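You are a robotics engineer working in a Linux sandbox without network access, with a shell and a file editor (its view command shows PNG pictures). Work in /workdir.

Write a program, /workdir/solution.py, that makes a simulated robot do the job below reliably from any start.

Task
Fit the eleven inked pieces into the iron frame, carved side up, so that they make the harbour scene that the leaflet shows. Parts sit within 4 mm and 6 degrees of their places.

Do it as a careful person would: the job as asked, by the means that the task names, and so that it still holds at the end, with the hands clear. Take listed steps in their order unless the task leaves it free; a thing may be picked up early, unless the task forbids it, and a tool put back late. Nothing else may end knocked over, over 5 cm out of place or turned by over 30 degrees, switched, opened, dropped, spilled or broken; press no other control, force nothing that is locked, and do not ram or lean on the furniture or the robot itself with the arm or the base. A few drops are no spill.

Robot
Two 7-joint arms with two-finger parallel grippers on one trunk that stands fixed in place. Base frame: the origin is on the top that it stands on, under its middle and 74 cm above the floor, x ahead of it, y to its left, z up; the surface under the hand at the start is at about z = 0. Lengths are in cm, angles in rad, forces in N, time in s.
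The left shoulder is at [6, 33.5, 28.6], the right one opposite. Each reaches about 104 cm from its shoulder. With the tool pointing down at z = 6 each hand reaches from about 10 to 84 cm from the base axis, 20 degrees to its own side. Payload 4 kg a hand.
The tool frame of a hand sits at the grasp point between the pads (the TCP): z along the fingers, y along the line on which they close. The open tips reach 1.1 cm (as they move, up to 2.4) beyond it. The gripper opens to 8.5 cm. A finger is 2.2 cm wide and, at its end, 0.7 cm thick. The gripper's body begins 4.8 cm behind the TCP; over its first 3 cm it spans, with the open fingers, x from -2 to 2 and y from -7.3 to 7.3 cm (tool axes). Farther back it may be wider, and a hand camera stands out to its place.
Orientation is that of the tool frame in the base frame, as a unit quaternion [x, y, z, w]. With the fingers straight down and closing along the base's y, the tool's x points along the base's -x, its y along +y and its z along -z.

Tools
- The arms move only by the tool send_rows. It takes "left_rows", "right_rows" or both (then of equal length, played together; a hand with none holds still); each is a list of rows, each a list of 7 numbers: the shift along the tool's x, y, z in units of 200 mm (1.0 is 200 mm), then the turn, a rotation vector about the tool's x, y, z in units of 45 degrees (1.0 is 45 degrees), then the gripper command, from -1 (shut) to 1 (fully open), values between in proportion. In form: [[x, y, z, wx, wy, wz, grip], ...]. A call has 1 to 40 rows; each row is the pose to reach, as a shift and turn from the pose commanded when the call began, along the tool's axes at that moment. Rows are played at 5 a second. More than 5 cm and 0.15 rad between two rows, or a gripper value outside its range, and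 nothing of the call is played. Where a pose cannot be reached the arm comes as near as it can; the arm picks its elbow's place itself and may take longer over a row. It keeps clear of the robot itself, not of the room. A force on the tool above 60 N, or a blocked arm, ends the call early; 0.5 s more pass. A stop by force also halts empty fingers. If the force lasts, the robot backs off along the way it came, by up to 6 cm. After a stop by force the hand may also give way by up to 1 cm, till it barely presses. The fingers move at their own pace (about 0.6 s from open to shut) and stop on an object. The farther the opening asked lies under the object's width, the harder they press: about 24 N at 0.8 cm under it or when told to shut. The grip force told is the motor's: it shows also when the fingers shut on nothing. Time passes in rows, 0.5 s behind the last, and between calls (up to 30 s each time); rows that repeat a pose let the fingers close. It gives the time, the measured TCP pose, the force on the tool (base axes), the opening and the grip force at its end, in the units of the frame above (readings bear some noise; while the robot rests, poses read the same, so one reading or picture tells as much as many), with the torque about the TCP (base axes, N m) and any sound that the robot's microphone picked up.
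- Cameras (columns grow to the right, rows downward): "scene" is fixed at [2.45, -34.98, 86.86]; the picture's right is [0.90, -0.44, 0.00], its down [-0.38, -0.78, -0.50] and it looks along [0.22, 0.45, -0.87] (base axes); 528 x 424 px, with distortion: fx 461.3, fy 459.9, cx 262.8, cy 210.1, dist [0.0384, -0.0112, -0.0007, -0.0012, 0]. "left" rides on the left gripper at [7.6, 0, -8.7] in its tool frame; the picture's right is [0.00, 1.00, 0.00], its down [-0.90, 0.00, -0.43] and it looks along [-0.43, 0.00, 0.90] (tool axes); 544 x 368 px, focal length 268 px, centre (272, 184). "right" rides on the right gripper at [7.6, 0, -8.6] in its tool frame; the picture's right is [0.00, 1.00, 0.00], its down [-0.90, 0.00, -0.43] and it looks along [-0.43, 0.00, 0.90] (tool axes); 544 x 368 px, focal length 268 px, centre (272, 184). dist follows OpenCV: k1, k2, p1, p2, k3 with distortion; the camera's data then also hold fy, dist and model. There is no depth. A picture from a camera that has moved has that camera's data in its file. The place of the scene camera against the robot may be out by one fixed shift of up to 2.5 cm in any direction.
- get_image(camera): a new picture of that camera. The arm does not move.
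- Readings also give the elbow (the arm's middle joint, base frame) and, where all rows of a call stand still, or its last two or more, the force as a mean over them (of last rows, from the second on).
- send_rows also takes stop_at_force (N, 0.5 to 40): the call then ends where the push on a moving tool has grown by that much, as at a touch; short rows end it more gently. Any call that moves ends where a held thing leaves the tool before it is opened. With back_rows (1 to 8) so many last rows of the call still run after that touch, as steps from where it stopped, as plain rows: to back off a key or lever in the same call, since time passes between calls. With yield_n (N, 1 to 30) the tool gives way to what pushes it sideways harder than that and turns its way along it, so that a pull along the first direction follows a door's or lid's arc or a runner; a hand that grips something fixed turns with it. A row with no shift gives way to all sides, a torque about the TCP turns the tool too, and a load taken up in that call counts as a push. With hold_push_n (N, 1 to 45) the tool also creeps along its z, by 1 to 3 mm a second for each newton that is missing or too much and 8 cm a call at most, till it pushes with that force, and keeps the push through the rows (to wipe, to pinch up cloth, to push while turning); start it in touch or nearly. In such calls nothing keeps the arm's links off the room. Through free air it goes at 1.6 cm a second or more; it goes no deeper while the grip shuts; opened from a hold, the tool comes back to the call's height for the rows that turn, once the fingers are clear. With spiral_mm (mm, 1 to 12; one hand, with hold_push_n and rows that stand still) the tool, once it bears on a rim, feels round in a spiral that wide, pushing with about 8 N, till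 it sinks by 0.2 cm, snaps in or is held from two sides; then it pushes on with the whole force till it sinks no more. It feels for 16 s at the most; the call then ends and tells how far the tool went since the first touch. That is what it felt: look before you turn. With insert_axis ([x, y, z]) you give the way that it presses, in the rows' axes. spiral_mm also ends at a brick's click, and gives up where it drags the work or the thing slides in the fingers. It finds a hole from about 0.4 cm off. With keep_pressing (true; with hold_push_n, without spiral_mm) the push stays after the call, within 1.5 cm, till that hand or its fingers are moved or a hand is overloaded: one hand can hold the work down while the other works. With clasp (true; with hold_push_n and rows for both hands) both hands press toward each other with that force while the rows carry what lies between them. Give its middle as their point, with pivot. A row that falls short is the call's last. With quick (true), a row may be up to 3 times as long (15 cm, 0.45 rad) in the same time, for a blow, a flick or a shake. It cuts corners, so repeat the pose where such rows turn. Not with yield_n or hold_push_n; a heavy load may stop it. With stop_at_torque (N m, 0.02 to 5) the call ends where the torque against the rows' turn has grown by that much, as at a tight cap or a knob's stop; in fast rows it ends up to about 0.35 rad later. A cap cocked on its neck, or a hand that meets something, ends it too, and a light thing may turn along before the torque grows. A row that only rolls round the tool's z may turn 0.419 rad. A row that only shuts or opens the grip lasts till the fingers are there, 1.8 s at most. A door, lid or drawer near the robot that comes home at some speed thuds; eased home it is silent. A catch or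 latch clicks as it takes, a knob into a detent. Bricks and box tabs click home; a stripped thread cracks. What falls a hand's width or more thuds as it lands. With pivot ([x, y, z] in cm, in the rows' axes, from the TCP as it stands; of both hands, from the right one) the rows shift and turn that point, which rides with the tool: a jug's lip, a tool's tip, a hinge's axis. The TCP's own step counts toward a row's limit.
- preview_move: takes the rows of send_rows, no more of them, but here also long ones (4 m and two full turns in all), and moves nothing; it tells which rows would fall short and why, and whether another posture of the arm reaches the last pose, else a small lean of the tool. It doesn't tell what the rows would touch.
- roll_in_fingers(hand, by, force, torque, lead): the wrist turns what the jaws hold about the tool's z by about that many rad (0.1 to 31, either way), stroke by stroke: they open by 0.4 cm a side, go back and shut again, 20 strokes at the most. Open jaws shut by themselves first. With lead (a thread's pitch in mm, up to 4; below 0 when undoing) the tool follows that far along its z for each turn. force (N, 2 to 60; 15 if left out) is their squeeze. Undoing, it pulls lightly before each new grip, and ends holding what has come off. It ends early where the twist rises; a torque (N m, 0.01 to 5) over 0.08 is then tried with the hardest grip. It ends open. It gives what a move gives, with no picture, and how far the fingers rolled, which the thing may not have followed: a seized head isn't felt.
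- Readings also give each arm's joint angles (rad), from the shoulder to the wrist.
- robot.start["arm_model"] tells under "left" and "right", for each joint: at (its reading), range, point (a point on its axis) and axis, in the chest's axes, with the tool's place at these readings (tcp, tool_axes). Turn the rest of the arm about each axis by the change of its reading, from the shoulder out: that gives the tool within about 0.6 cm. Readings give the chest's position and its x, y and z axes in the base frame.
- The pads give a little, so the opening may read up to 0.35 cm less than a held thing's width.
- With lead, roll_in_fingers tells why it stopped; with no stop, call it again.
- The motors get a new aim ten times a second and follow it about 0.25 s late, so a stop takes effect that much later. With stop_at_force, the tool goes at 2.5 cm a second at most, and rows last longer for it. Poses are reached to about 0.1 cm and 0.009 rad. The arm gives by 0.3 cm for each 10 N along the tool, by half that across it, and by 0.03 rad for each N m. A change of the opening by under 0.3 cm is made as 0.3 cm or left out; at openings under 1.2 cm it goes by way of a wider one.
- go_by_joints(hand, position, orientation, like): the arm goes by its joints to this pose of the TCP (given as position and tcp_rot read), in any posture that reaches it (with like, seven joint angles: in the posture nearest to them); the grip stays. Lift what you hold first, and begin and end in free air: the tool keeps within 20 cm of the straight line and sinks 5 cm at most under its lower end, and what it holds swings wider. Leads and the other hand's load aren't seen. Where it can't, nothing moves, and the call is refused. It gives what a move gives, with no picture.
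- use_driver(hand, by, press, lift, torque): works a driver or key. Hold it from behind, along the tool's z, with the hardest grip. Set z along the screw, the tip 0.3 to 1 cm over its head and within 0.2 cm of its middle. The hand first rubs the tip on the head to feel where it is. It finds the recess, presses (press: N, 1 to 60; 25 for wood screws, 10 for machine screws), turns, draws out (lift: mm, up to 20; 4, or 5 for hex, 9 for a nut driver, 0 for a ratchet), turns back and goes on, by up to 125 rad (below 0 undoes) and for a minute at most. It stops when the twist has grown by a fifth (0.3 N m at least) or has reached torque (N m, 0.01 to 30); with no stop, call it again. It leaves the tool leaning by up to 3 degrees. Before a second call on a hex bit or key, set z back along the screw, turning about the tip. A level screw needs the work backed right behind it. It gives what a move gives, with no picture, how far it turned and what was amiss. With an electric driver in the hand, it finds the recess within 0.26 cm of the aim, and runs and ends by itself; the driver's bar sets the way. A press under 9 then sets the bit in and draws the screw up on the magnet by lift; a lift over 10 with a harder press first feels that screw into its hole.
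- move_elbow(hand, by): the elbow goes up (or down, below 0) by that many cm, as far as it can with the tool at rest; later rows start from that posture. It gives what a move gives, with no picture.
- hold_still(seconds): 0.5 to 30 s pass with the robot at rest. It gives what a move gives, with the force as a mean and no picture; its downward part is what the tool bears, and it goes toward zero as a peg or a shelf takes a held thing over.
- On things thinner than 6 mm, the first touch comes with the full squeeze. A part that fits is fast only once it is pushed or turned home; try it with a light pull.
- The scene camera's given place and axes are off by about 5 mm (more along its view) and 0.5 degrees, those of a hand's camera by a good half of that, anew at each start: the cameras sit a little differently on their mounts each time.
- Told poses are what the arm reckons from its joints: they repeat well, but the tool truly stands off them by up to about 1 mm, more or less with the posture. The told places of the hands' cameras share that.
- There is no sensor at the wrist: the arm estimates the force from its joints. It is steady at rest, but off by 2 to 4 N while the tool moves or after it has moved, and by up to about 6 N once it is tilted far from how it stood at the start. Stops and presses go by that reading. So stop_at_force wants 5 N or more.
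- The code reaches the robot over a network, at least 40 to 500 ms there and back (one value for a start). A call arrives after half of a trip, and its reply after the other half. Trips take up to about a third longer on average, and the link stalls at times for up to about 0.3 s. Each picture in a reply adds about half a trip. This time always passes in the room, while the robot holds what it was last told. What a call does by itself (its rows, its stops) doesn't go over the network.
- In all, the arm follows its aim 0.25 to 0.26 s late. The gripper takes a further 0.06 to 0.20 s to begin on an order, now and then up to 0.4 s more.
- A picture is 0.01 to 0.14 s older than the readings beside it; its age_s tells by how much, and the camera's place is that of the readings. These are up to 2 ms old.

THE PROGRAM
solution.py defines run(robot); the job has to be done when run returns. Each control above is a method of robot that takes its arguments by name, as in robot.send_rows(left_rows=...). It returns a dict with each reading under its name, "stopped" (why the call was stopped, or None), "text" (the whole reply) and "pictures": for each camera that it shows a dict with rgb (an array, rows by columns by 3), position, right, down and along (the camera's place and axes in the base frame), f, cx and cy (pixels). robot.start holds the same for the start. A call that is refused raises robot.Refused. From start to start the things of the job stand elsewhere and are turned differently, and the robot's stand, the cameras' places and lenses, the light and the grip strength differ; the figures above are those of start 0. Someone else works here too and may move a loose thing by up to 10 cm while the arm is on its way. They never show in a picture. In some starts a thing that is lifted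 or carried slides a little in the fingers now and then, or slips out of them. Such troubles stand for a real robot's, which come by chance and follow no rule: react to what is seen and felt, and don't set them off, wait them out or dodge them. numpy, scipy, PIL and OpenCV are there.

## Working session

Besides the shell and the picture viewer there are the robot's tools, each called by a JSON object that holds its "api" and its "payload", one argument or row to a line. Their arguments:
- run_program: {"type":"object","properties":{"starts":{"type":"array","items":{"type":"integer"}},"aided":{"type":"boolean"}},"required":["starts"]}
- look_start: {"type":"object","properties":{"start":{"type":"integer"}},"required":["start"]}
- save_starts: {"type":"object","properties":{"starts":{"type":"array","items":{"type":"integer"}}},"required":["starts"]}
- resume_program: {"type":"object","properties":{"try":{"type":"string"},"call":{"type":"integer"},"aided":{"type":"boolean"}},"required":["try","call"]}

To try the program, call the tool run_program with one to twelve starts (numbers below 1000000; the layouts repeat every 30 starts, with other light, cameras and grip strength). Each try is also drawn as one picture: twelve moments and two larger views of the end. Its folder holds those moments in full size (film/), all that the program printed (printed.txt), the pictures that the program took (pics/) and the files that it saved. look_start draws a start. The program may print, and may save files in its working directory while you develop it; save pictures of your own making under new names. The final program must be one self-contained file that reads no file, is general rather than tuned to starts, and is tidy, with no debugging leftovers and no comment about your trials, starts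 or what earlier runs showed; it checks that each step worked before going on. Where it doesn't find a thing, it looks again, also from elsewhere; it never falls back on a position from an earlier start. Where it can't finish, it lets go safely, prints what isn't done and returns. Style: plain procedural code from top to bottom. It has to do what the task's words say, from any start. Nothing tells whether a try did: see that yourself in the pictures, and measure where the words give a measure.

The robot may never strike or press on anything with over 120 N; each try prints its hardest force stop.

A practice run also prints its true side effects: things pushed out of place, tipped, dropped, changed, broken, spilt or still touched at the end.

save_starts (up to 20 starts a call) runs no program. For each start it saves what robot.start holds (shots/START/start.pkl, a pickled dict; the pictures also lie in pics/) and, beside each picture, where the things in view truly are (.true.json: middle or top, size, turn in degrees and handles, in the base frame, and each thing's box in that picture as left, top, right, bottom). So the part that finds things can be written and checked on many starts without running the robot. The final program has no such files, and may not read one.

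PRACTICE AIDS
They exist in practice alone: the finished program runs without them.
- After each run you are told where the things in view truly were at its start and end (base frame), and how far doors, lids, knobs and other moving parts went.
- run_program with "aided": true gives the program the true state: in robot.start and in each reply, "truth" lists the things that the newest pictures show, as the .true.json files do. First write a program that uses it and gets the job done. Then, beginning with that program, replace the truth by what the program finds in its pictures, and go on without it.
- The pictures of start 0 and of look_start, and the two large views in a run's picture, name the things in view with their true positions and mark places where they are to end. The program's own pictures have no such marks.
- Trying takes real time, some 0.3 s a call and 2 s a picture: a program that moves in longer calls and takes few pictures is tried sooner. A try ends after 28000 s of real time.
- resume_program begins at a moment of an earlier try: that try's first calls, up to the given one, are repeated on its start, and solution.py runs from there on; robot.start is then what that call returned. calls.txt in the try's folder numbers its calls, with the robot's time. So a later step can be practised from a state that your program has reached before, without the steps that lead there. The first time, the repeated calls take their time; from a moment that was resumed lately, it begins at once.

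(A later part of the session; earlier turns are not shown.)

{"api": "run_program", "payload": {
  "starts": [0,5],
  "aided": true
}}

```text
start 0: the program ran to its end; ended at 1035 s after 564 calls; force stops 0; side effects: none; picture: runs/008_start0/film.png
truly, at the start (base frame, cm): iron frame middle [35.0, 9.0, 1.6], turned -90.0 degrees; reed piece middle [44.7, -7.4, 2.0], turned -38.0 degrees; wave piece middle [36.9, 45.0, 1.6], turned -136.0 degrees; fish piece middle [21.4, -22.2, 1.5], turned -156.0 degrees; pebble piece middle [47.8, 16.3, 2.0], turned 60.0 degrees; hill piece middle [26.8, 32.9, 2.0], turned 138.0 degrees; boat piece middle [44.9, -16.0, 2.0], turned -113.0 degrees; tower piece middle [37.1, 24.3, 2.0], turned -12.0 degrees; cloud piece middle [48.1, 1.1, 2.0], turned 22.0 degrees; gull piece middle [19.4, 22.4, 1.1], turned -49.0 degrees; sun piece middle [23.9, -8.6, 2.0], turned -146.0 degrees; ray piece middle [39.0, 36.3, 2.0], turned 50.0 degrees; puzzle block leaflet middle [63.7, 17.0, 13.3], turned -93.0 degrees; puzzle work board middle [37.5, 9.0, 0.5], turned -90.0 degrees; yellow t-shirt middle [47.2, -39.7, 3.5], its own corners (two of the hem, then the upper outer ends) [[39.5, -40.4, 0.5], [46.7, -39.5, 0.6], [52.3, -49.8, 0.5], [41.8, -32.2, 0.5]], the middle of its top edge [55.8, -42.1, 0.9], 21% lying open; washing tub middle [47.0, -41.0, 4.3], turned -90.0 degrees
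truly, at the end (base frame, cm): iron frame middle [35.0, 9.0, 1.6], turned -90.0 degrees; reed piece middle [30.9, 15.0, 2.4], turned -90.0 degrees; wave piece middle [30.8, 11.2, 2.4], turned -90.0 degrees; fish piece middle [30.9, 7.0, 2.4], turned -90.0 degrees; pebble piece middle [30.9, 2.9, 2.4], turned -90.0 degrees; hill piece middle [35.0, 14.5, 2.4], turned -90.0 degrees; boat piece middle [35.0, 9.1, 2.4], turned -90.0 degrees; tower piece middle [35.1, 3.7, 2.4], turned -90.0 degrees; cloud piece middle [39.2, 15.0, 2.4], turned -90.0 degrees; gull piece middle [35.6, -7.0, 2.0], turned -90.0 degrees; sun piece middle [39.2, 6.8, 2.4], turned -90.0 degrees; ray piece middle [39.2, 2.9, 2.4], turned -90.0 degrees; yellow t-shirt middle [47.2, -39.7, 3.5], its own corners (two of the hem, then the upper outer ends) [[39.5, -40.4, 0.5], [46.7, -39.5, 0.6], [52.3, -49.8, 0.5], [41.8, -32.2, 0.5]], the middle of its top edge [55.8, -42.1, 0.9], 21% lying open; washing tub middle [47.0, -41.0, 4.3], turned -90.0 degrees; puzzle work board middle [37.5, 9.0, 0.5], turned -90.0 degrees; puzzle block leaflet middle [63.7, 17.0, 13.3], turned -93.0 degrees
Not done: these pieces are not in place: gull

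start 5: the program ran to its end; ended at 935 s after 573 calls; force stops 0; side effects: none; picture: runs/008_start5/film.png
truly, at the start (base frame, cm): iron frame middle [29.6, 8.8, 1.6], turned -90.0 degrees; reed piece middle [36.5, -9.0, 2.0], turned 157.0 degrees; wave piece middle [36.6, 45.5, 1.1], turned -103.0 degrees; fish piece middle [18.4, -19.8, 2.0], turned 37.0 degrees; pebble piece middle [43.4, 13.0, 2.0], turned 146.0 degrees; hill piece middle [22.7, 35.8, 2.0], turned 6.0 degrees; boat piece middle [43.8, -20.0, 2.0], turned 43.0 degrees; tower piece middle [31.2, 30.8, 2.0], turned 79.0 degrees; cloud piece middle [42.8, 1.6, 2.0], turned -157.0 degrees; gull piece middle [20.8, 26.8, 2.0], turned -8.0 degrees; sun piece middle [14.2, 3.6, 1.1], turned 43.0 degrees; ray piece middle [42.2, 35.9, 2.0], turned 86.0 degrees; puzzle block leaflet middle [58.5, 11.8, 13.3], turned -90.0 degrees; puzzle work board middle [32.1, 8.8, 0.5], turned -90.0 degrees; yellow t-shirt middle [42.3, -39.7, 3.5], its own corners (two of the hem, then the upper outer ends) [[34.5, -40.4, 0.5], [41.7, -39.4, 0.6], [47.3, -49.8, 0.5], [36.9, -32.1, 0.5]], the middle of its top edge [50.8, -42.1, 0.9], 21% lying open; washing tub middle [42.0, -41.0, 4.3], turned -90.0 degrees
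truly, at the end (base frame, cm): iron frame middle [29.6, 8.8, 1.6], turned -90.0 degrees; reed piece middle [25.5, 14.8, 2.4], turned -90.0 degrees; wave piece middle [25.4, 11.0, 2.4], turned -90.0 degrees; fish piece middle [25.4, 6.7, 2.4], turned -90.0 degrees; pebble piece middle [25.3, 2.8, 2.4], turned -90.0 degrees; hill piece middle [29.7, 14.2, 2.4], turned -90.0 degrees; boat piece middle [29.6, 8.8, 2.4], turned -90.0 degrees; tower piece middle [29.6, 3.4, 2.4], turned -91.0 degrees; cloud piece middle [33.8, 14.6, 2.4], turned -90.0 degrees; gull piece middle [38.0, 24.7, 2.0], turned -91.0 degrees; sun piece middle [33.8, 6.5, 2.4], turned -90.0 degrees; ray piece middle [33.8, 2.7, 2.4], turned -90.0 degrees; yellow t-shirt middle [42.3, -39.7, 3.5], its own corners (two of the hem, then the upper outer ends) [[34.5, -40.4, 0.5], [41.7, -39.4, 0.6], [47.3, -49.8, 0.5], [36.9, -32.1, 0.5]], the middle of its top edge [50.8, -42.1, 0.9], 21% lying open; washing tub middle [42.0, -41.0, 4.3], turned -90.0 degrees; puzzle work board middle [32.1, 8.8, 0.5], turned -90.0 degrees; puzzle block leaflet middle [58.5, 11.8, 13.3], turned -90.0 degrees
Not done: these pieces are not in place: gull
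```

```bash
cd /workdir
grep -v 'picture' runs/008_start0/log.txt | cut -c1-190 | sed -n 1,48p; tail -1 runs/008_start0/log.txt; ls runs/008_start0 | head
```

```text
   0.0  survey
  31.2    search_room [8] -> {board(<37.60 8.60 0.90 h0.0 s0.0> 0.75) tub(<47.00 -40.80 8.50 h-90.0 s0.0> 0.68) leaflet(<54.20 17.60 0.20 h-2.0 s0.0> 0.80)} 
 103.7    calibrate right <35.26 8.63 2.20 h-90.0 s0.0> -> True [-0.12 -0.13 -1.  ] [-0.08 -0.09 -0.11] <35.05 9.00 2.20 h-90.0 s0.1>
 145.3    calibrate left <35.26 8.63 2.20 h-90.0 s0.0> -> True [ 0.06  0.29 -0.65] [-0.03  0.1  -0.02] <35.07 9.03 2.20 h-89.7 s0.1>
 145.3    search_room [8] -> {board(<37.60 9.00 0.90 h0.0 s0.0> 0.81) tub(<47.40 -41.20 8.50 h-90.0 s0.0> 0.71) leaflet(<54.60 17.80 0.20 h-2.0 s0.0> 0.80)} 
 145.3  survey -> True {board<37.60 9.00 0.90 h0.0 s0.0> tub<47.40 -41.20 8.50 h-90.0 s0.0> leaflet<54.60 17.80 0.20 h-2.0 s0.0>}{cloud<48.20 1.09 3.13 h22.1 s2.9> gull<19.41 22.36 2.20 h-48
 145.3  fit_in cloud
 145.3    best_grasp cloud <48.20 1.09 3.13 h22.1 s2.9> set() -> (right (0, 0.7, 0, 0)) 
 185.4    see_piece view cloud -> True <48.14 1.10 3.13 h21.8 s0.7> true ([48.1, 1.1, 2.0], 22.0, 0)
 185.4    pick right cloud (0, 0.7, 0, 0)
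 193.2    pick -> <-0.22 0.01 1.49 h180.0 s0.2> 
 193.2    place right cloud <-0.22 0.01 1.49 h180.0 s0.2>
 200.6      see_load view cloud <-0.22 0.01 1.49 h180.0 s0.2> -> None 
 200.6    place -> False 
 200.6    set_down right cloud <-0.22 0.01 1.49 h180.0 s0.2>
 200.6      see_load view cloud <-0.22 0.01 1.49 h180.0 s0.2> -> None 
 200.6      best_grasp cloud <47.60 25.00 3.00 h0.0 s0.0> -> (left (180, 0.7, 0, 0)) 
 208.1      see_load view cloud <-0.22 0.01 1.49 h180.0 s0.2> -> <-0.28 0.02 1.66 h-179.8 s1.2> delta <0.06 0.01 -0.16 h-0.2 s1.1> mid [47.63 24.99  6.22] true ([47.5, 25.0, 6.2], 0.0, 0)
 215.1    set_down -> None 
 215.1    see_piece view cloud -> True <47.44 24.97 3.12 h0.4 s0.7> true ([47.4, 24.9, 2.0], 0.0, 0)
 215.1    best_grasp cloud <47.44 24.97 3.12 h0.4 s0.0> set() -> (left (180, 0.7, 0, 0)) 
 230.7    see_piece view cloud -> True <47.35 24.98 2.79 h0.5 s1.0> true ([47.4, 24.9, 2.0], 0.0, 0)
 230.7    pick left cloud (180, 0.7, 0, 0)
 238.8    pick -> <0.21 -0.01 1.48 h-0.2 s0.2> 
 238.8    place left cloud <0.21 -0.01 1.48 h-0.2 s0.2>
 243.4      see_load view cloud <0.21 -0.01 1.48 h-0.2 s0.2> -> <-0.02 -0.06 1.60 h-0.4 s2.4> delta <-0.23 0.06 -0.12 h0.2 s2.5> mid [39.06 15.01  6.23] true ([39.0, 14.7, 6.5], -90.0, 0)
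 243.4      fit_frame <0.01 -0.01 -0.02 h-0.0 s0.1> 0.91
 252.2    place -> True 
 252.2    see_piece view cloud -> True <39.24 14.82 3.36 h-89.4 s0.3> true ([39.2, 14.7, 2.4], -90.0, 0) OFF <0.26 -0.00 -0.03 h0.3 s0.4>
 252.2  fit_in -> True 
 252.2  fit_in gull
 252.2    best_grasp gull <19.41 22.36 2.20 h-48.5 s0.0> set() -> (right (0, 0.7, 0, 0)) 
 262.5    see_piece view gull -> True <19.39 22.42 2.29 h-48.8 s0.8> true ([19.4, 22.4, 1.1], -49.0, 0)
 262.5    pick right gull (0, 0.7, 0, 0)
 270.5    pick -> <0.06 -0.02 1.54 h-179.7 s0.1> 
 270.5    place right gull <0.06 -0.02 1.54 h-179.7 s0.1>
 272.6      see_load view gull <0.06 -0.02 1.54 h-179.7 s0.1> -> None 
 272.6    place -> False 
 272.6    set_down right gull <0.06 -0.02 1.54 h-179.7 s0.1>
 272.6      see_load view gull <0.06 -0.02 1.54 h-179.7 s0.1> -> None 
 272.6      best_grasp gull <35.60 -7.00 3.00 h-89.9 s0.0> -> (right (0, 0.7, 0, 0)) 
 276.7      see_load view gull <0.06 -0.02 1.54 h-179.7 s0.1> -> None 
 283.9    set_down -> None 
 283.9    see_piece view gull -> True <35.66 -7.01 3.14 h-89.9 s0.6> true ([35.6, -7.0, 2.0], -90.0, 0)
 283.9    best_grasp gull <35.66 -7.01 3.14 h-89.9 s0.0> set() -> (right (0, 0.7, 0, 0)) 
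 287.5    see_piece view gull -> True <35.67 -7.01 3.11 h-89.8 s0.7> true ([35.6, -7.0, 2.0], -90.0, 0)
 287.5    pick right gull (0, 0.7, 0, 0)
 295.6    pick -> <0.07 -0.02 1.53 h179.8 s0.1> 
1034.6  cpu 110.46196976
calls.txt
film
film.png
log.txt
pics
printed.txt
snaps.pkl
solution.py
```

```bash
cd /workdir; ls dev dev/src runs; wc -l dev/src/*.py; cat dev/build.sh; cat dev/dev_tail.py
```

```text
dev:
a.png
b.png
build.sh
cal.py
cal0.pkl
cal1.pkl
dev_tail.py
draw.pkl
draw0.py
emit.py
hands.png
kin.py
leaf.png
lib0.py
lib1.py
m2.py
mont.py
rect.pkl
rect.py
scene0.png
scene1.png
scene2.png
shape.py
shape0.pkl
src
t_f2.py
t_f3.py
t_f4.py
t_frame.py
t_h.py
t_p1.py
t_p2.py
t_plan.py
t_r.py
vis0.py

dev/src:
00_head.py
01_picture.py
10_geom.py
20_cam.py
25_model.py
30_frame.py
35_pieces.py
40_room.py
50_arms.py
60_survey.py
70_plan.py
80_act.py

runs:
002_start1
004_start0
005_start0
006_start0
007_start13
007_start19
007_start26
007_start3
007_start5
007_start7
008_start0
008_start5
   44 dev/src/00_head.py
   34 dev/src/01_picture.py
   93 dev/src/10_geom.py
  117 dev/src/20_cam.py
   57 dev/src/25_model.py
  100 dev/src/30_frame.py
  106 dev/src/35_pieces.py
   34 dev/src/40_room.py
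  125 dev/src/50_arms.py
   92 dev/src/60_survey.py
   89 dev/src/70_plan.py
  183 dev/src/80_act.py
 1074 total
cd /workdir/dev; if [ "$1" = final ]; then cat src/*.py > ../solution.py; else cat src/*.py dev_tail.py > ../solution.py; fi; python -c "import ast;ast.parse(open('../solution.py').read())"; wc -l ../solution.py


# ======== development logging (not part of the final program)
import pickle, time, traceback
np.set_printoptions(precision=2, suppress=True, linewidth=200)
_L = dict(f=None, snaps=[], truth={}, depth=0)
def _log(*a):
    print('%6.1f' % state.get('reading', {}).get('t', 0), '  ' * _L['depth'], *a, file=_L['f'], flush=True)
def _fmt(x):
    if isinstance(x, np.ndarray) and x.shape == (4, 4): return '<%.2f %.2f %.2f h%.1f s%.1f>' % (*x[:3, 3], np.degrees(heading(x)), slope(x))
    if isinstance(x, dict): return str(x['key']) if 'key' in x else 'view' if 'rgb' in x else '{' + ' '.join(k + _fmt(v) for k, v in x.items()) + '}'
    if isinstance(x, (tuple, list)): return '(' + ' '.join(map(_fmt, x)) + ')' if len(x) < 5 else '[%d]' % len(x)
    if isinstance(x, (float, np.floating)): return '%.2f' % x
    return str(x)
def _wrap(n, pre=False, only=None):
    f = globals()[n]
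    def g(*a, **k):
        if pre: _log(n, *map(_fmt, a))
        _L['depth'] += pre
        try: r = f(*a, **k)
        finally: _L['depth'] -= pre
        if only is None or only(r): _log(n, *([] if pre else map(_fmt, a)), '->', _fmt(r), _extra(n, a, r))
        return r
    globals()[n] = g
def _true(name):
    t = _L['truth'].get(name + ' piece')
    return t and (t['centre'], t['yaw'], t['tilt'])
def _extra(n, a, r):
    if n == 'see_piece' and r:
        T = state['pieces'][a[1]]; o = inv(home(a[0]['hand'], a[1])) @ T
        return '%s true %s' % (_fmt(T), _true(a[1])) + (' OFF ' + _fmt(o) if apart(o, np.eye(4))[0] < 3 else '')
    if n == 'see_load' and r is not None: return 'delta %s mid %s true %s' % (_fmt(inv(a[2]) @ r), carry(a[0]['tool'] @ r, [0, 0, -1.05]), _true(a[1]))
    if n == 'calibrate': return '%s %s %s' % (state['mount'][a[0]][:3], np.degrees(state['mount'][a[0]][3:]), _fmt(state['frame'].get(a[0])))
    if n == 'survey': return _fmt(state['room']) + _fmt(state['pieces'])
    return ''
for _n in ('fit_in', 'place', 'pick', 'set_down', 'look_for', 'survey', 'check_scene') + tuple(n for n in ('nudge', 'turn_over', 'press_home', 'refind_frame') if n in globals()): _wrap(_n, True)
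for _n in ('see_piece', 'see_load', 'calibrate', 'best_grasp', 'search_room'): _wrap(_n)
for _n in ('travel', 'glide', 'in_reach'): _wrap(_n, only=lambda r: not r)
_ff = fit_frame
def fit_frame(v, g, *a, **k):
    r = _ff(v, g, *a, **k); _log('fit_frame', _fmt(inv(g) @ r[0]), '%.2f' % r[1]); return r
class _Proxy:
    def __init__(s, r): s.r = r; s.start = r.start; s.Refused = r.Refused; s.n = 0
    def __getattr__(s, n):
        def call(**k):
            s.n += 1
            try: r = getattr(s.r, n)(**k)
            except s.Refused as e: _log('REFUSED', n, str(e)[:150]); raise
            for t in r.get('truth') or []: _L['truth'][t['name']] = t
            if r.get('stopped'): _log('STOP call', s.n, n, r['stopped'][:160])
            if n == 'preview_move' and 'every row' not in r['text']: _log('PREVIEW', r['text'][:300])
            for line in r.get('text', '').split('\n'):
                if 'sound' in line.lower() or 'thud' in line.lower(): _log('SOUND', line[:150])
            if n == 'get_image':
                h = k['camera']; _log('#%d picture %d %s' % (s.n, len(_L['snaps']), h))
                _L['snaps'].append(dict(tag='', hand=h, pic=r['pictures'][h], truth=r.get('truth'), read={a: b for a, b in state['reading'].items() if a not in ('pictures', 'truth', 'arm_model')},
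                                        state=pickle.dumps({a: b for a, b in state.items() if a not in ('robot', 'reading')})))
            return r
        return call
_run = run
def run(robot):
    _L['f'] = open('log.txt', 'w'); t = time.process_time()
    try: _run(_Proxy(robot))
    except Exception: print(traceback.format_exc()[-700:]); _log(traceback.format_exc())
    finally:
        _log('cpu', time.process_time() - t); pickle.dump(_L['snaps'], open('snaps.pkl', 'wb'))
```

```bash
cd /workdir/dev/src; cat 00_head.py 10_geom.py 20_cam.py 25_model.py
```

```text
"""Fits the eleven inked pieces of the harbour scene into the iron frame.

Lengths are in cm. Poses are 4 x 4 matrices in the base frame. The pose of a piece lies in the middle of
its carved face and that of the frame in the middle of its rim, both with x along the rows, y toward the
top of the scene and z up.
"""
from functools import lru_cache
from itertools import combinations, product

import cv2
import numpy as np
from scipy.ndimage import gaussian_filter
from scipy.spatial.transform import Rotation

TABLE_LOW, TABLE_HIGH = (-4, -66), (66, 64)
FRAME_HALF, CHAMFER_HALF, POCKET_HALF = np.array([[9.85, 7.75], [8.63, 6.53], [8.45, 6.35]])
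FRAME_THICK, POCKET_DEPTH, BOARD_TOP = 1.3, 0.9, 0.9
RIM_TOP = BOARD_TOP + FRAME_THICK
BOARD_HALF, TUB_HALF, TUB_TOP = np.array([14, 34]), np.array([12.3, 11.3]), 8.5
LEAFLET_HALF, LEAFLET_TOP, LEAFLET_RISE = 21, 27, 1.4
PIECE_THICK, PIECE_DEPTH, ROW_PITCH, PLAY = 2.1, 4.1, 4.2, 0.1

# The leaflet's rows from the top, in the order of its steps, and the cuts between pieces (x at top, x at bottom).
ROWS = [(("cloud", "gull", "sun", "ray"), ((-4.5, -3.7), (0.2, -0.4), (3.7, 4.9))),
        (("hill", "boat", "tower"), ((-2.4, -3.4), (2.4, 3.4))),
        (("reed", "wave", "fish", "pebble"), ((-3.7, -4.8), (-0.5, 0.4), (4.7, 3.8)))]
ORDER = [name for names, _ in ROWS for name in names]

# Colour of each ink, as red, green and blue.
INK = dict(cloud=(53, 89, 117), gull=(127, 73, 83), sun=(115, 64, 30), ray=(157, 127, 40), hill=(42, 81, 42),
           boat=(126, 46, 40), tower=(62, 42, 76), reed=(62, 40, 24), wave=(42, 62, 98), fish=(30, 82, 82),
           pebble=(43, 43, 47))



# How far a pose may lie off its guess, in cm and rad along its own axes.
LOOSE = (1, 1, 0.6, 0.2, 0.2, 0.5)
HELD = (0.5, 0.2, 0.3, 0.05, 0.2, 0.1)
DARK, WHITER, EDGE = range(3)

SIDE = dict(left=1, right=-1)
PARK = dict(left=(32, 42, 26), right=(30, -36, 26))
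SHALLOW, DEEP, STAND_OFF = 0.7, 1.2, 5.0
GUARD = 8
# ---------------------------------------------------------------- geometry

def rot(v):
    return cv2.Rodrigues(np.array(v, float))[0]


def pose(shift=(0, 0, 0), turn=(0, 0, 0)):
    T = np.eye(4)
    T[:3, :3] = rot(turn)
    T[:3, 3] = shift
    return T


def inv(T):
    return np.linalg.inv(T)


def carry(T, points):
    return np.asarray(points, float) @ T[:3, :3].T + T[:3, 3]


def twist(T):
    return np.r_[T[:3, 3], Rotation.from_matrix(T[:3, :3]).as_rotvec()]


def moved(T, step):
    """T after a step (shift and turn) along its own axes."""
    return T @ pose(step[:3], step[3:])


def raised(T, height):
    return pose((0, 0, height)) @ T


def heading(T):
    return np.arctan2(T[1, 0], T[0, 0])


def slope(T):
    return np.degrees(np.arccos(min(1.0, abs(T[2, 2]))))


def apart(A, B):
    """Distance and angle in degrees between two poses."""
    step = twist(inv(A) @ B)
    return np.linalg.norm(step[:3]), np.degrees(np.linalg.norm(step[3:]))


def pointing_down(position, degrees=0.0):
    """A tool pose with the fingers down. At 0 degrees the camera is on the robot's side of the hand."""
    return pose(position, (0, 0, np.radians(degrees))) @ np.diag([-1.0, 1, -1, 1])


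def at_height(outline, z=0.0):
    return np.c_[outline, np.full(len(outline), z)]


def rectangle(half):
    return np.array([[-1, 1], [-1, -1], [1, -1], [1, 1]]) * half


def outside(outline, points):
    """How far points lie beyond each side of an anticlockwise convex outline."""
    along = np.roll(outline, -1, 0) - outline
    normal = along[:, ::-1] * [1, -1] / np.linalg.norm(along, axis=1)[:, None]
    return points[..., :2] @ normal.T - (outline * normal).sum(1)


def tip_reach(gap):
    return np.interp(gap, [0, 4.1, 5.5, 7.0, 8.53], [2.40, 2.21, 1.99, 1.62, 1.07])


def hand_parts(gap):
    """The hand as convex prisms, each an array of corners in the tool frame: first the fingers, then the rest."""
    y, z = gap / 2, tip_reach(gap)
    finger = [(1.1, [(y, z), (y + 0.75, z), (y + 0.75, z - 3.7), (y, z - 3.7)]),
              (0.8, [(y + 0.7, z - 0.7), (y + 1.25, z - 1.0), (y + 2.0, z - 4.4), (y + 0.7, z - 4.4)]),
              (1.7, [(y + 0.5, z - 4.1), (y + 1.8, z - 4.1), (2.4, -9), (0.5, -9)]),
              (1.4, [(y + 1.5, z - 4.7), (y + 3.7, z - 4.8), (min(7.3, y + 4.8), -8.5), (2, -9)])]
    slabs = [(-half, half, np.multiply(shape, (side, 1))) for half, shape in finger for side in (1, -1)]
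    for back, front, half, low, high in ((-3.6, 3.6, 3.8, -15, -6.1), (3, 10, 2.6, -13, -7.4), (-4.6, 7.5, 4.6, -25, -15)):
        slabs.append((back, front, [(half, high), (half, low), (-half, low), (-half, high)]))
    return [np.array([(x, *corner) for x in (back, front) for corner in shape]) for back, front, shape in slabs]


def fill(corners, count=6):
    """Points all over a convex body."""
    return np.vstack([np.linspace(a, b, count) for a, b in combinations(corners, 2)])


@lru_cache
def hand_points(gap):
    return np.vstack([fill(part) for part in hand_parts(gap)])
# ---------------------------------------------------------------- cameras

def make_view(picture, hand, tool, gap):
    axes = np.array([picture["right"], picture["down"], picture["along"]]).T
    told = pose(picture["position"], Rotation.from_matrix(axes).as_rotvec())
    view = dict(hand=hand, told=told, tool=tool, gap=gap, f=picture["f"], rgb=picture["rgb"].astype(np.float32),
                centre=np.array([picture["cx"], picture["cy"]]) - 0.5)
    return remount(view)


def remount(view):
    """Applies the mounting correction of the hand's camera and masks the hand out of the picture."""
    view["pose"] = moved(view["told"], state["mount"][view["hand"]])
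    view["free"] = np.zeros(view["rgb"].shape[:2], np.uint8)
    view["free"][2:-2, 2:-2] = 1
    for part in hand_parts(view["gap"])[:9]:
        hide(view, view["free"], carry(view["tool"], part), 2)
    return view


def project(view, points):
    local = (points - view["pose"][:3, 3]) @ view["pose"][:3, :3]
    return local[..., :2] / np.maximum(local[..., 2:], 0.3) * view["f"] + view["centre"]


def hide(view, mask, points, margin):
    hull = cv2.convexHull(np.round(project(view, points)).astype(np.int32))
    cv2.fillConvexPoly(mask, hull, 0)
    if margin:
        cv2.polylines(mask, [hull], True, 0, 2 * margin)


def uncovered(view, covers):
    """Where the picture shows neither the hand nor these pieces, given as (name, pose)."""
    free = view["free"].copy()
    for name, T in covers:
        hide(view, free, carry(T, prism(name)), 2)
    return free


def sample(image, pixels, how=cv2.INTER_LINEAR):
    grid = np.clip(pixels, -9, 9999).astype(np.float32).reshape(-1, pixels.shape[-2], 2)
    return cv2.remap(image, grid, None, how).reshape(pixels.shape[:-1] + image.shape[2:])


def plane_grid(low, high, step):
    return np.stack(np.meshgrid(np.arange(low[0], high[0], step), np.arange(low[1], high[1], step)), -1)


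def from_above(view, grid, z, image=None):
    """The picture laid onto the level plane at height z, and where it is valid."""
    pixels = project(view, np.dstack([grid, np.full(grid.shape[:2], z)]))
    return sample(view["rgb"] if image is None else image, pixels), sample(view["free"], pixels, cv2.INTER_NEAREST) > 0


def pixel_shift(view, T, points):
    """Pixels of points that ride on T, and how they move with a step of T."""
    local = inv(view["pose"]) @ T
    x, y, z = carry(local, points).T
    lens = view["f"] / z[:, None, None] * np.stack([np.c_[z / z, 0 * z, -x / z], np.c_[0 * z, z / z, -y / z]], 1)
    by_shift = lens @ local[:3, :3]
    return project(view, carry(T, points)), np.concatenate([by_shift, np.cross(points[:, None], by_shift)], 2)


def find_edges(view, T, outline, thick, reach, free, count, rising=False):
    """Looks across the sides of a prism's top. A row holds: point, edge pixel, normal, wall in view, contrast."""
    eye = carry(inv(T), view["pose"][:3, 3])
    facing = outside(outline, eye)
    share = np.linspace(0.08, 0.92, count)[:, None]
    offsets = np.arange(-reach - 1, reach + 1.01, 0.25)
    found = []
    for k, (a, b) in enumerate(zip(outline, np.roll(outline, -1, 0))):
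        points = at_height(a + (b - a) * share)
        pixels = project(view, carry(T, points))
        along = (pixels[-1] - pixels[0]) / (np.linalg.norm(pixels[-1] - pixels[0]) + 1e-9)
        normal = np.array([-along[1], along[0]])
        line = pixels[:, None] + offsets[:, None] * normal
        profile = sum(sample(view["rgb"], line + d * along, cv2.INTER_CUBIC) for d in (-1.5, 0, 1.5)) / 3
        change = profile[:, 4:] - profile[:, :-4]
        change = change.mean(2) if rising else np.linalg.norm(change, axis=2)
        rows, middle = np.arange(count), offsets[2:-2]
        top = np.argmax(change * np.exp(-0.5 * (middle / (reach + 1)) ** 2), 1).clip(1, len(middle) - 2)
        before, peak, after = change[rows, top - 1], change[rows, top], change[rows, top + 1]
        shift = middle[top] + 0.125 * np.clip((after - before) / np.maximum(2 * peak - before - after, 1e-6), -2, 2)
        wall = np.abs((project(view, carry(T, points - [0, 0, thick])) - pixels) @ normal) * (facing[k] > 0)
        clear = sample(free, line[:, [0, len(offsets) // 2, -1]], cv2.INTER_NEAREST).min(1) > 0
        found.append(np.c_[points, pixels + shift[:, None] * normal, np.tile(normal, (count, 1)), wall, peak][clear])
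    return np.vstack(found)


def edge_misfit(view, T, edges):
    """How many pixels the edges lie off the outline at T, and what a step of T takes away from that."""
    pixels, change = pixel_shift(view, T, edges[:, :3])
    return ((edges[:, 3:5] - pixels) * edges[:, 5:7]).sum(1), np.einsum("ni,nij->nj", edges[:, 5:7], change)


def robust_step(misfit, change, scale, offset, spread, share=1.0):
    """A Gauss-Newton step that discounts misfits beyond the scale and keeps the offset within its spread."""
    weighted = change.T * share / (1 + (misfit / scale) ** 2) ** 2
    trust = 1 / np.square(spread)
    return np.linalg.solve(weighted @ change + np.diag(trust), weighted @ misfit - trust * offset)


def correlate(image, kernel):
    return cv2.filter2D(image.astype(np.float32), -1, kernel.astype(np.float32), borderType=cv2.BORDER_CONSTANT)


def peaks(score, count, radius, least):
    score = score.copy()
    for _ in range(count):
        _, value, _, spot = cv2.minMaxLoc(score)
        if value < least:
            return
        cv2.circle(score, spot, radius, -1, -1)
        yield spot[::-1], value




# ---------------------------------------------------------------- the pieces

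def cut_pieces():
    """Outline of each piece about its own middle, and where that middle belongs in the frame."""
    outlines, homes = {}, {}
    end = POCKET_HALF[0] - PLAY / 2
    for row, (names, cuts) in enumerate(ROWS):
        cuts = np.array([(-end, -end), *cuts, (end, end)])
        for name, left, right in zip(names, cuts, cuts[1:]):
            sides = []
            for (top, bottom), inward in ((left, 1), (right, -1)):
                slant = (top - bottom) / ROW_PITCH
                middle = (top + bottom) / 2 + inward * PLAY / 2 * np.hypot(1, slant)
                sides.append(middle + np.array([1, -1]) * slant * PIECE_DEPTH / 2)
            x = np.r_[sides[0], sides[1][::-1]]
            homes[name] = np.array([(x.min() + x.max()) / 2, (1 - row) * ROW_PITCH])
            outlines[name] = np.c_[x - homes[name][0], np.array([1, -1, -1, 1]) * PIECE_DEPTH / 2]
    return outlines, homes


OUTLINE, HOME = cut_pieces()


def prism(name):
    return np.vstack([at_height(OUTLINE[name]), at_height(OUTLINE[name], -PIECE_THICK)])


def draw_picture():
    """The carved picture at 100 pixels a cm: 1 where it is cut away, 0 where it is inked."""
    image = np.zeros((1320, 1740), np.uint8)
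    circle = np.array([(np.cos(a), np.sin(a)) for a in np.radians(np.arange(0, 360, 6))])
    across = np.arange(-8.6, 8.7, 0.1)
    for kind, marks in PICTURE:
        shade = 0 if kind.startswith("ink") else 255
        for mark in map(np.array, marks):
            if kind == "wave":
                paths = [np.c_[across, mark[1] + WAVE_HEIGHT * np.cos((across - mark[0]) * 2 * np.pi / WAVE_LENGTH)]]
            elif kind == "rays":
                paths = [mark[:2] + np.outer(mark[2:], way) for way in circle[9:52:3]]
            else:
                paths = [mark[:2] + circle * mark[2:] if kind.endswith("oval") else mark.reshape(-1, 2)]
            paths = [np.round((path * 100 + [870, 660]) * 16).astype(np.int32) for path in paths]
            if kind.endswith(("oval", "patch")):
                cv2.fillPoly(image, paths, shade, cv2.LINE_AA, 4)
            else:
                cv2.polylines(image, paths, False, shade, 11 if shade else 7, cv2.LINE_AA, 4)
    return cv2.GaussianBlur(image.astype(np.float32) / 255, (0, 0), 3.5)


CARVING = draw_picture()


def face(name, grid):
    """The carving at these points of a piece, and how far inside its outline they lie."""
    return sample(CARVING, (grid + HOME[name]) * 100 + [870, 660]), -outside(OUTLINE[name], grid).max(-1)
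```

```bash
cd /workdir/dev/src; cat 30_frame.py 35_pieces.py 40_room.py
```

```text
# ---------------------------------------------------------------- finding the frame and what stands around it

def line_fields(views, grid, z):
    """What the views show on a level plane: dark lines, edges toward white, and the direction of any edge.

    Directions are complex numbers; that of an edge is squared, as it doesn't matter which side is brighter.
    """
    total, seen = np.zeros((3,) + grid.shape[:2], complex), np.zeros(grid.shape[:2])
    for view in views:
        image = cv2.GaussianBlur(np.log(view["rgb"] + 15), (0, 0), 0.8)
        flat, valid = from_above(view, grid, z, image)
        valid = cv2.erode(valid.astype(np.uint8), np.ones((7, 7)))
        dy, dx = np.gradient(flat, axis=(0, 1))
        rise = dx + 1j * dy
        dark = from_above(view, grid, z - 0.3, cv2.morphologyEx(image[..., 1], cv2.MORPH_BLACKHAT, np.ones((9, 9))))[0]
        whiter = gaussian_filter(rise[..., 2], 1.2)
        total += valid * np.array([gaussian_filter(dark / (dark + 0.15), 1), whiter / (abs(whiter) + 0.04),
                                   gaussian_filter((rise ** 2).sum(2), 1.2) / (gaussian_filter((abs(rise) ** 2).sum(2), 1.2) + 0.003)])
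        seen += valid
    return total / np.maximum(seen, 1)


def sides(half, field, weight):
    corners = rectangle(half)
    return [(a, b, field, weight) for a, b in zip(corners, np.roll(corners, -1, 0))]


def search_shape(views, low, high, z, strokes, degrees):
    """The level pose at which strokes (from, to, field, weight) find most support in the views, and its score."""
    step = 0.2
    grid = plane_grid(low, high, step)
    fields = line_fields(views, grid, z)
    size = int(max(np.linalg.norm(stroke[:2], axis=1).max() for stroke in strokes) / step) + 1
    best, best_score = None, 0.0
    for angle in np.radians(degrees):
        T = pose(turn=(0, 0, angle))
        kernels = np.zeros((3, 2 * size + 1, 2 * size + 1), complex)
        for a, b, field, weight in strokes:
            spots = np.round(carry(T, at_height(np.linspace(a, b, 40)))[:, :2] / step).astype(int) + size
            outward = angle + np.arctan2(a[0] - b[0], b[1] - a[1])
            kernels[field, spots[:, 1], spots[:, 0]] += weight / 40 * np.exp(1j * field * outward)
        score = sum(correlate(part(field), part(kernel)) for field, kernel in zip(fields, kernels)
                    for part in (np.real, np.imag) if part(kernel).any())
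        for spot, best_score in peaks(score, 1, 1, best_score):
            best = pose((*grid[spot], z)) @ T
    return best, best_score


def search_frame(view):
    eye = view["pose"][:2, 3]
    strokes = sides(FRAME_HALF, EDGE, 1 / 16) + sides(POCKET_HALF, EDGE, 1 / 16) + sides(POCKET_HALF, DARK, 1 / 4)
    return search_shape([view], np.maximum(eye - 32, TABLE_LOW), np.minimum(eye + 32, TABLE_HIGH), RIM_TOP, strokes,
                        range(-180, 0, 3))


def frame_edges(view, frame, reach, covers=()):
    free = uncovered(view, covers)
    edges = np.vstack([find_edges(view, frame, rectangle(half), thick, reach, free, 40, rising=True)
                       for half, thick in ((FRAME_HALF, FRAME_THICK), (CHAMFER_HALF, 0))])
    return edges[(edges[:, 7] < 0.4) & (edges[:, 8] > 1.5)]


def fit_frame(view, guess, covers=()):
    """Pose of the frame near the guess, and the share of its visible outline that agrees with it."""
    frame = guess
    for reach in (5, 3, 1.5):
        edges = frame_edges(view, frame, reach, covers)
        for _ in range(4):
            frame = moved(frame, robust_step(*edge_misfit(view, frame, edges), 0.5 * reach, twist(inv(guess) @ frame),
                                             [0.15, 0.15, 0.02, 0.002, 0.002, 0.01]))
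    edges = frame_edges(view, frame, 4, covers)
    return frame, np.sum(np.abs(edge_misfit(view, frame, edges)[0]) < 0.9) / max(len(edges), 20)


def turned_like(frame, model):
    """The frame is the same both ways round: gives the way that agrees with the model."""
    return frame if frame[:3, 0] @ model[:3, 0] >= 0 else frame @ pose(turn=(0, 0, np.pi))


def fit_mount(views, sightings):
    """Solves for the camera's mounting error and the frame's pose from views in several directions."""
    hand, guess, frame = views[0]["hand"], sightings[0], sightings[0]
    for reach in (7, 5, 3, 2):
        edges = [frame_edges(view, turned_like(T, guess), reach) for view, T in zip(views, sightings)]
        for scale in (4, 2, 1, 0.5, 0.4):
            misfits, changes = [], []
            for view, found in zip(views, edges):
                misfit, by_frame = edge_misfit(view, frame, found)
                from_eye = np.c_[carry(inv(view["pose"]) @ frame, found[:, :3]), found[:, 3:]]
                misfits.append(misfit)
                changes.append(np.c_[-edge_misfit(view, view["pose"], from_eye)[1], by_frame])
            step = robust_step(np.concatenate(misfits), np.vstack(changes), scale * reach,
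                               np.r_[state["mount"][hand], twist(inv(guess) @ frame)],
                               [0.3, 0.3, 0.6, 0.003, 0.003, 0.003, 3, 3, 0.001, 0.01, 0.01, 0.2])
            state["mount"][hand] = state["mount"][hand] + step[:6]
            frame = moved(frame, step[6:])
            for view in views:
                remount(view)
        sightings = [frame] * len(views)
    return frame, np.mean(np.abs(np.concatenate(misfits)) < 0.6)


# ---------------------------------------------------------------- finding the pieces

def blurred(image, sigma):
    return cv2.GaussianBlur(image.astype(np.float32), (0, 0), sigma, borderType=cv2.BORDER_CONSTANT)


def pattern(image, mask, fine, coarse):
    """The image's detail within the mask, freed of shading."""
    near, far = (blurred(image * mask, sigma) / (blurred(mask, sigma) + 1e-4) for sigma in (fine, coarse))
    return near / (far + 1e-3) - 1


def fit_piece(view, name, guess, spread=LOOSE, blurs=(0.2, 0.12, 0.05), covers=()):
    """Pose of a piece near the guess from its carving and outline, and how well the carving matches (up to 1)."""
    pixel = np.linalg.norm(guess[:3, 3] - view["pose"][:3, 3]) / view["f"]
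    step = 0.05 if pixel < 0.07 else 0.1
    grid = plane_grid(OUTLINE[name].min(0), OUTLINE[name].max(0), step)
    points = at_height(grid.reshape(-1, 2))
    carving, inside = face(name, grid)
    carving = cv2.GaussianBlur(carving, (0, 0), 0.6 * pixel / step) + 0.6
    channel = np.ascontiguousarray(view["rgb"][..., np.argmin(INK[name])])
    free = uncovered(view, covers)
    T, match = guess, 0.0
    for blur in blurs:
        reach = max(1.5, 1.5 * blur / pixel)
        for _ in range(5):
            pixels, change = pixel_shift(view, T, points)
            pixels = pixels.reshape(grid.shape)
            mask = (inside > 0.1 + blur) & (sample(free, pixels, cv2.INTER_NEAREST) > 0)
            if mask.sum() < 0.4 * (inside > 0.1 + blur).sum() or carry(inv(T), view["pose"][:3, 3])[2] < 3:
                return guess, 0.0
            wanted, seen = (pattern(image, mask, blur / step, (2 * blur + 0.15) / step) for image in (carving, sample(channel, pixels)))
            wanted, seen = ((image - image[mask].mean()) / (image[mask].std() + 1e-6) for image in (wanted, seen))
            match = float(np.mean((wanted * seen)[mask]))
            rise = np.dstack(np.gradient((wanted + seen) / 2, step)[::-1])[mask]
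            change = change[mask.ravel()]
            by_step = np.einsum("ni,nij->nj", rise, np.linalg.solve(change[:, :, :2], change))
            weight = 1 / (pixel * np.sqrt(2 * np.mean(rise ** 2)))
            edges = find_edges(view, T, OUTLINE[name], PIECE_THICK, reach, free, 24)
            edges = edges[((edges[:, 7] < 0.5) | (edges[:, 7] > reach + 2)) & (edges[:, 8] > 5)]
            off_edge, by_edge = edge_misfit(view, T, edges)
            share = np.r_[np.full(mask.sum(), 300 / mask.sum()), np.where(edges[:, 7] < 0.5, 1, 0.3)]
            T = moved(T, robust_step(np.r_[(wanted - seen)[mask] * weight, off_edge], np.vstack([by_step * weight, by_edge]),
                                     np.r_[np.full(mask.sum(), 2 * weight), np.full(len(edges), 0.6 * reach)],
                                     twist(inv(guess) @ T), spread, share))
    return T, match


def chroma(rgb):
    logs = np.log(np.asarray(rgb, np.float32) + 8)
    return logs - logs.mean(-1, keepdims=True)


@lru_cache(maxsize=None)
def piece_kernels(name, angle, step):
    """What a turned piece looks like from above: its carving, and its ink against its surroundings."""
    local = plane_grid((-24 * step,) * 2, (24.5 * step,) * 2, step)
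    carving, inside = face(name, local @ rot((0, 0, angle))[:2, :2])
    on, around = inside > 0, (inside < -0.1) & (inside > -0.9)
    marks = pattern(carving + 0.6, on, 0.8, 2.5) * (inside > 0.25)
    ink = on * (1 - carving)
    return ((marks - marks.sum() * on / on.sum()) / np.sqrt(np.sum(marks ** 2) * on.sum()),
            ink / ink.sum() - 0.6 * around / around.sum())


def piece_candidates(view, name, height=BOARD_TOP + PIECE_THICK - 0.3):
    """Level poses at which the view looks somewhat like the piece, as (score, pose)."""
    step, eye = 0.18, view["pose"][:3, 3]
    middle = eye[:2] + 0.7 * eye[2] * view["pose"][:2, 2]
    grid = plane_grid(np.maximum(middle - 0.85 * eye[2], TABLE_LOW), np.minimum(middle + 0.85 * eye[2], TABLE_HIGH), step)
    flat, valid = from_above(view, grid, height, cv2.GaussianBlur(view["rgb"], (0, 0), 0.45 * step * view["f"] / eye[2]))
    inked = np.exp(-np.sum((chroma(flat) - chroma(INK[name])) ** 2, 2) / 0.15) * valid
    detail = pattern(flat[..., np.argmin(INK[name])], valid, 0.7, 2.5) * valid
    detail /= np.sqrt(blurred(detail ** 2, 7)) + 0.03
    angles = np.radians(np.arange(0, 360, 10))
    scores = [sum(map(correlate, (detail, inked), piece_kernels(name, angle, step))) for angle in angles]
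    scores, found = np.array(scores), []
    for (row, column), _ in peaks(scores.max(0), 3, 14, 0.4):
        close = scores[:, max(row - 4, 0):row + 5, max(column - 4, 0):column + 5]
        by_angle = close.max((1, 2))
        tops = np.flatnonzero((by_angle >= np.roll(by_angle, 1)) & (by_angle >= np.roll(by_angle, -1)))
        for k in sorted(tops, key=lambda k: -by_angle[k])[:3]:
            spot = np.add(np.unravel_index(close[k].argmax(), close[k].shape), (max(row - 4, 0), max(column - 4, 0)))
            found.append((float(by_angle[k]), pose((*grid[tuple(spot)], height), (0, 0, angles[k]))))
    return found


def is_lying(T):
    return 1.6 < T[2, 3] < 5.8 and slope(T) < 45


def search_piece(views, name):
    """Pose of a piece that shows in one of the views, or None."""
    found = sorted(((score, T, view) for view in views for score, T in piece_candidates(view, name)), key=lambda item: -item[0])
    leans = [(0.3, 0), (-0.3, 0), (0, 0.3), (0, -0.3)]
    tries = [(item, (0, 0)) for item in found[:12]] + [(item, lean) for item in found[:4] for lean in leans]
    best, best_match = None, 0.7
    for (_, guess, view), lean in tries:
        T, match = fit_piece(view, name, moved(guess, (0, 0, 0, *lean, 0)))
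        if match > best_match and is_lying(T):
            best, best_match = T, match
        if best_match > 0.88:
            break
    return best


def search_room(views):
    """Poses of the board, the tub's rim and the leaflet's foot, each with its score."""
    ends = [(0, y * LEAFLET_HALF) for y in (-1.3, -1, 1, 1.3)]
    foot = [(a, b, WHITER, weight) for a, b, weight in zip(ends, ends[1:], (-0.25, 1, -0.25))]
    shapes = dict(board=(BOARD_TOP, sides(BOARD_HALF, EDGE, 1 / 4), range(-15, 16)),
                  tub=(TUB_TOP, sides(TUB_HALF, EDGE, 1 / 4), range(-90, 90, 3)), leaflet=(0.2, foot, range(-20, 21)))
    return {name: search_shape(views, TABLE_LOW, TABLE_HIGH, *shape) for name, shape in shapes.items()}


def clearance(points, skip=()):
    """The least room between the points and the table, what stands on it and the robot's trunk and feet."""
    def over(T, outline, spare=0.0):
        local = carry(inv(T), points)
        return np.maximum(outside(outline, local).max(1), local[:, 2]) - spare

    room = state["room"]
    rooms = [points[:, 2]]
    for x, y, radius, top in ((0, 0, 5.5, 90), (4, 0, 5, 19), (6, 33.5, 5.7, 36), (6, -33.5, 5.7, 36)):
        rooms.append(np.maximum(np.hypot(points[:, 0] - x, points[:, 1] - y) - radius, points[:, 2] - top))
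    if "board" in room:
        rooms.append(over(room["board"], rectangle(BOARD_HALF)))
    if "tub" in room:
        rooms += [over(room["tub"], rectangle(TUB_HALF), 0.6), over(raised(room["tub"], 3), rectangle(TUB_HALF - 3))]
    if "leaflet" in room:
        x, y, z = carry(inv(room["leaflet"]), points).T
        rooms.append(np.max([(z - LEAFLET_RISE * x) / np.hypot(1, LEAFLET_RISE), abs(y) - LEAFLET_HALF, z - LEAFLET_TOP], 0) - 0.6)
    if state["frame"] and "frame" not in skip:
        frame = state["frame"]["right"]
        in_pocket = -outside(rectangle(POCKET_HALF), carry(inv(frame), points)).max(1)
        rooms += [np.maximum(over(frame, rectangle(FRAME_HALF)), in_pocket), over(raised(frame, -POCKET_DEPTH), rectangle(FRAME_HALF))]
    rooms += [over(T, OUTLINE[name]) for name, T in state["pieces"].items() if name not in skip]
    return np.min(rooms)
```

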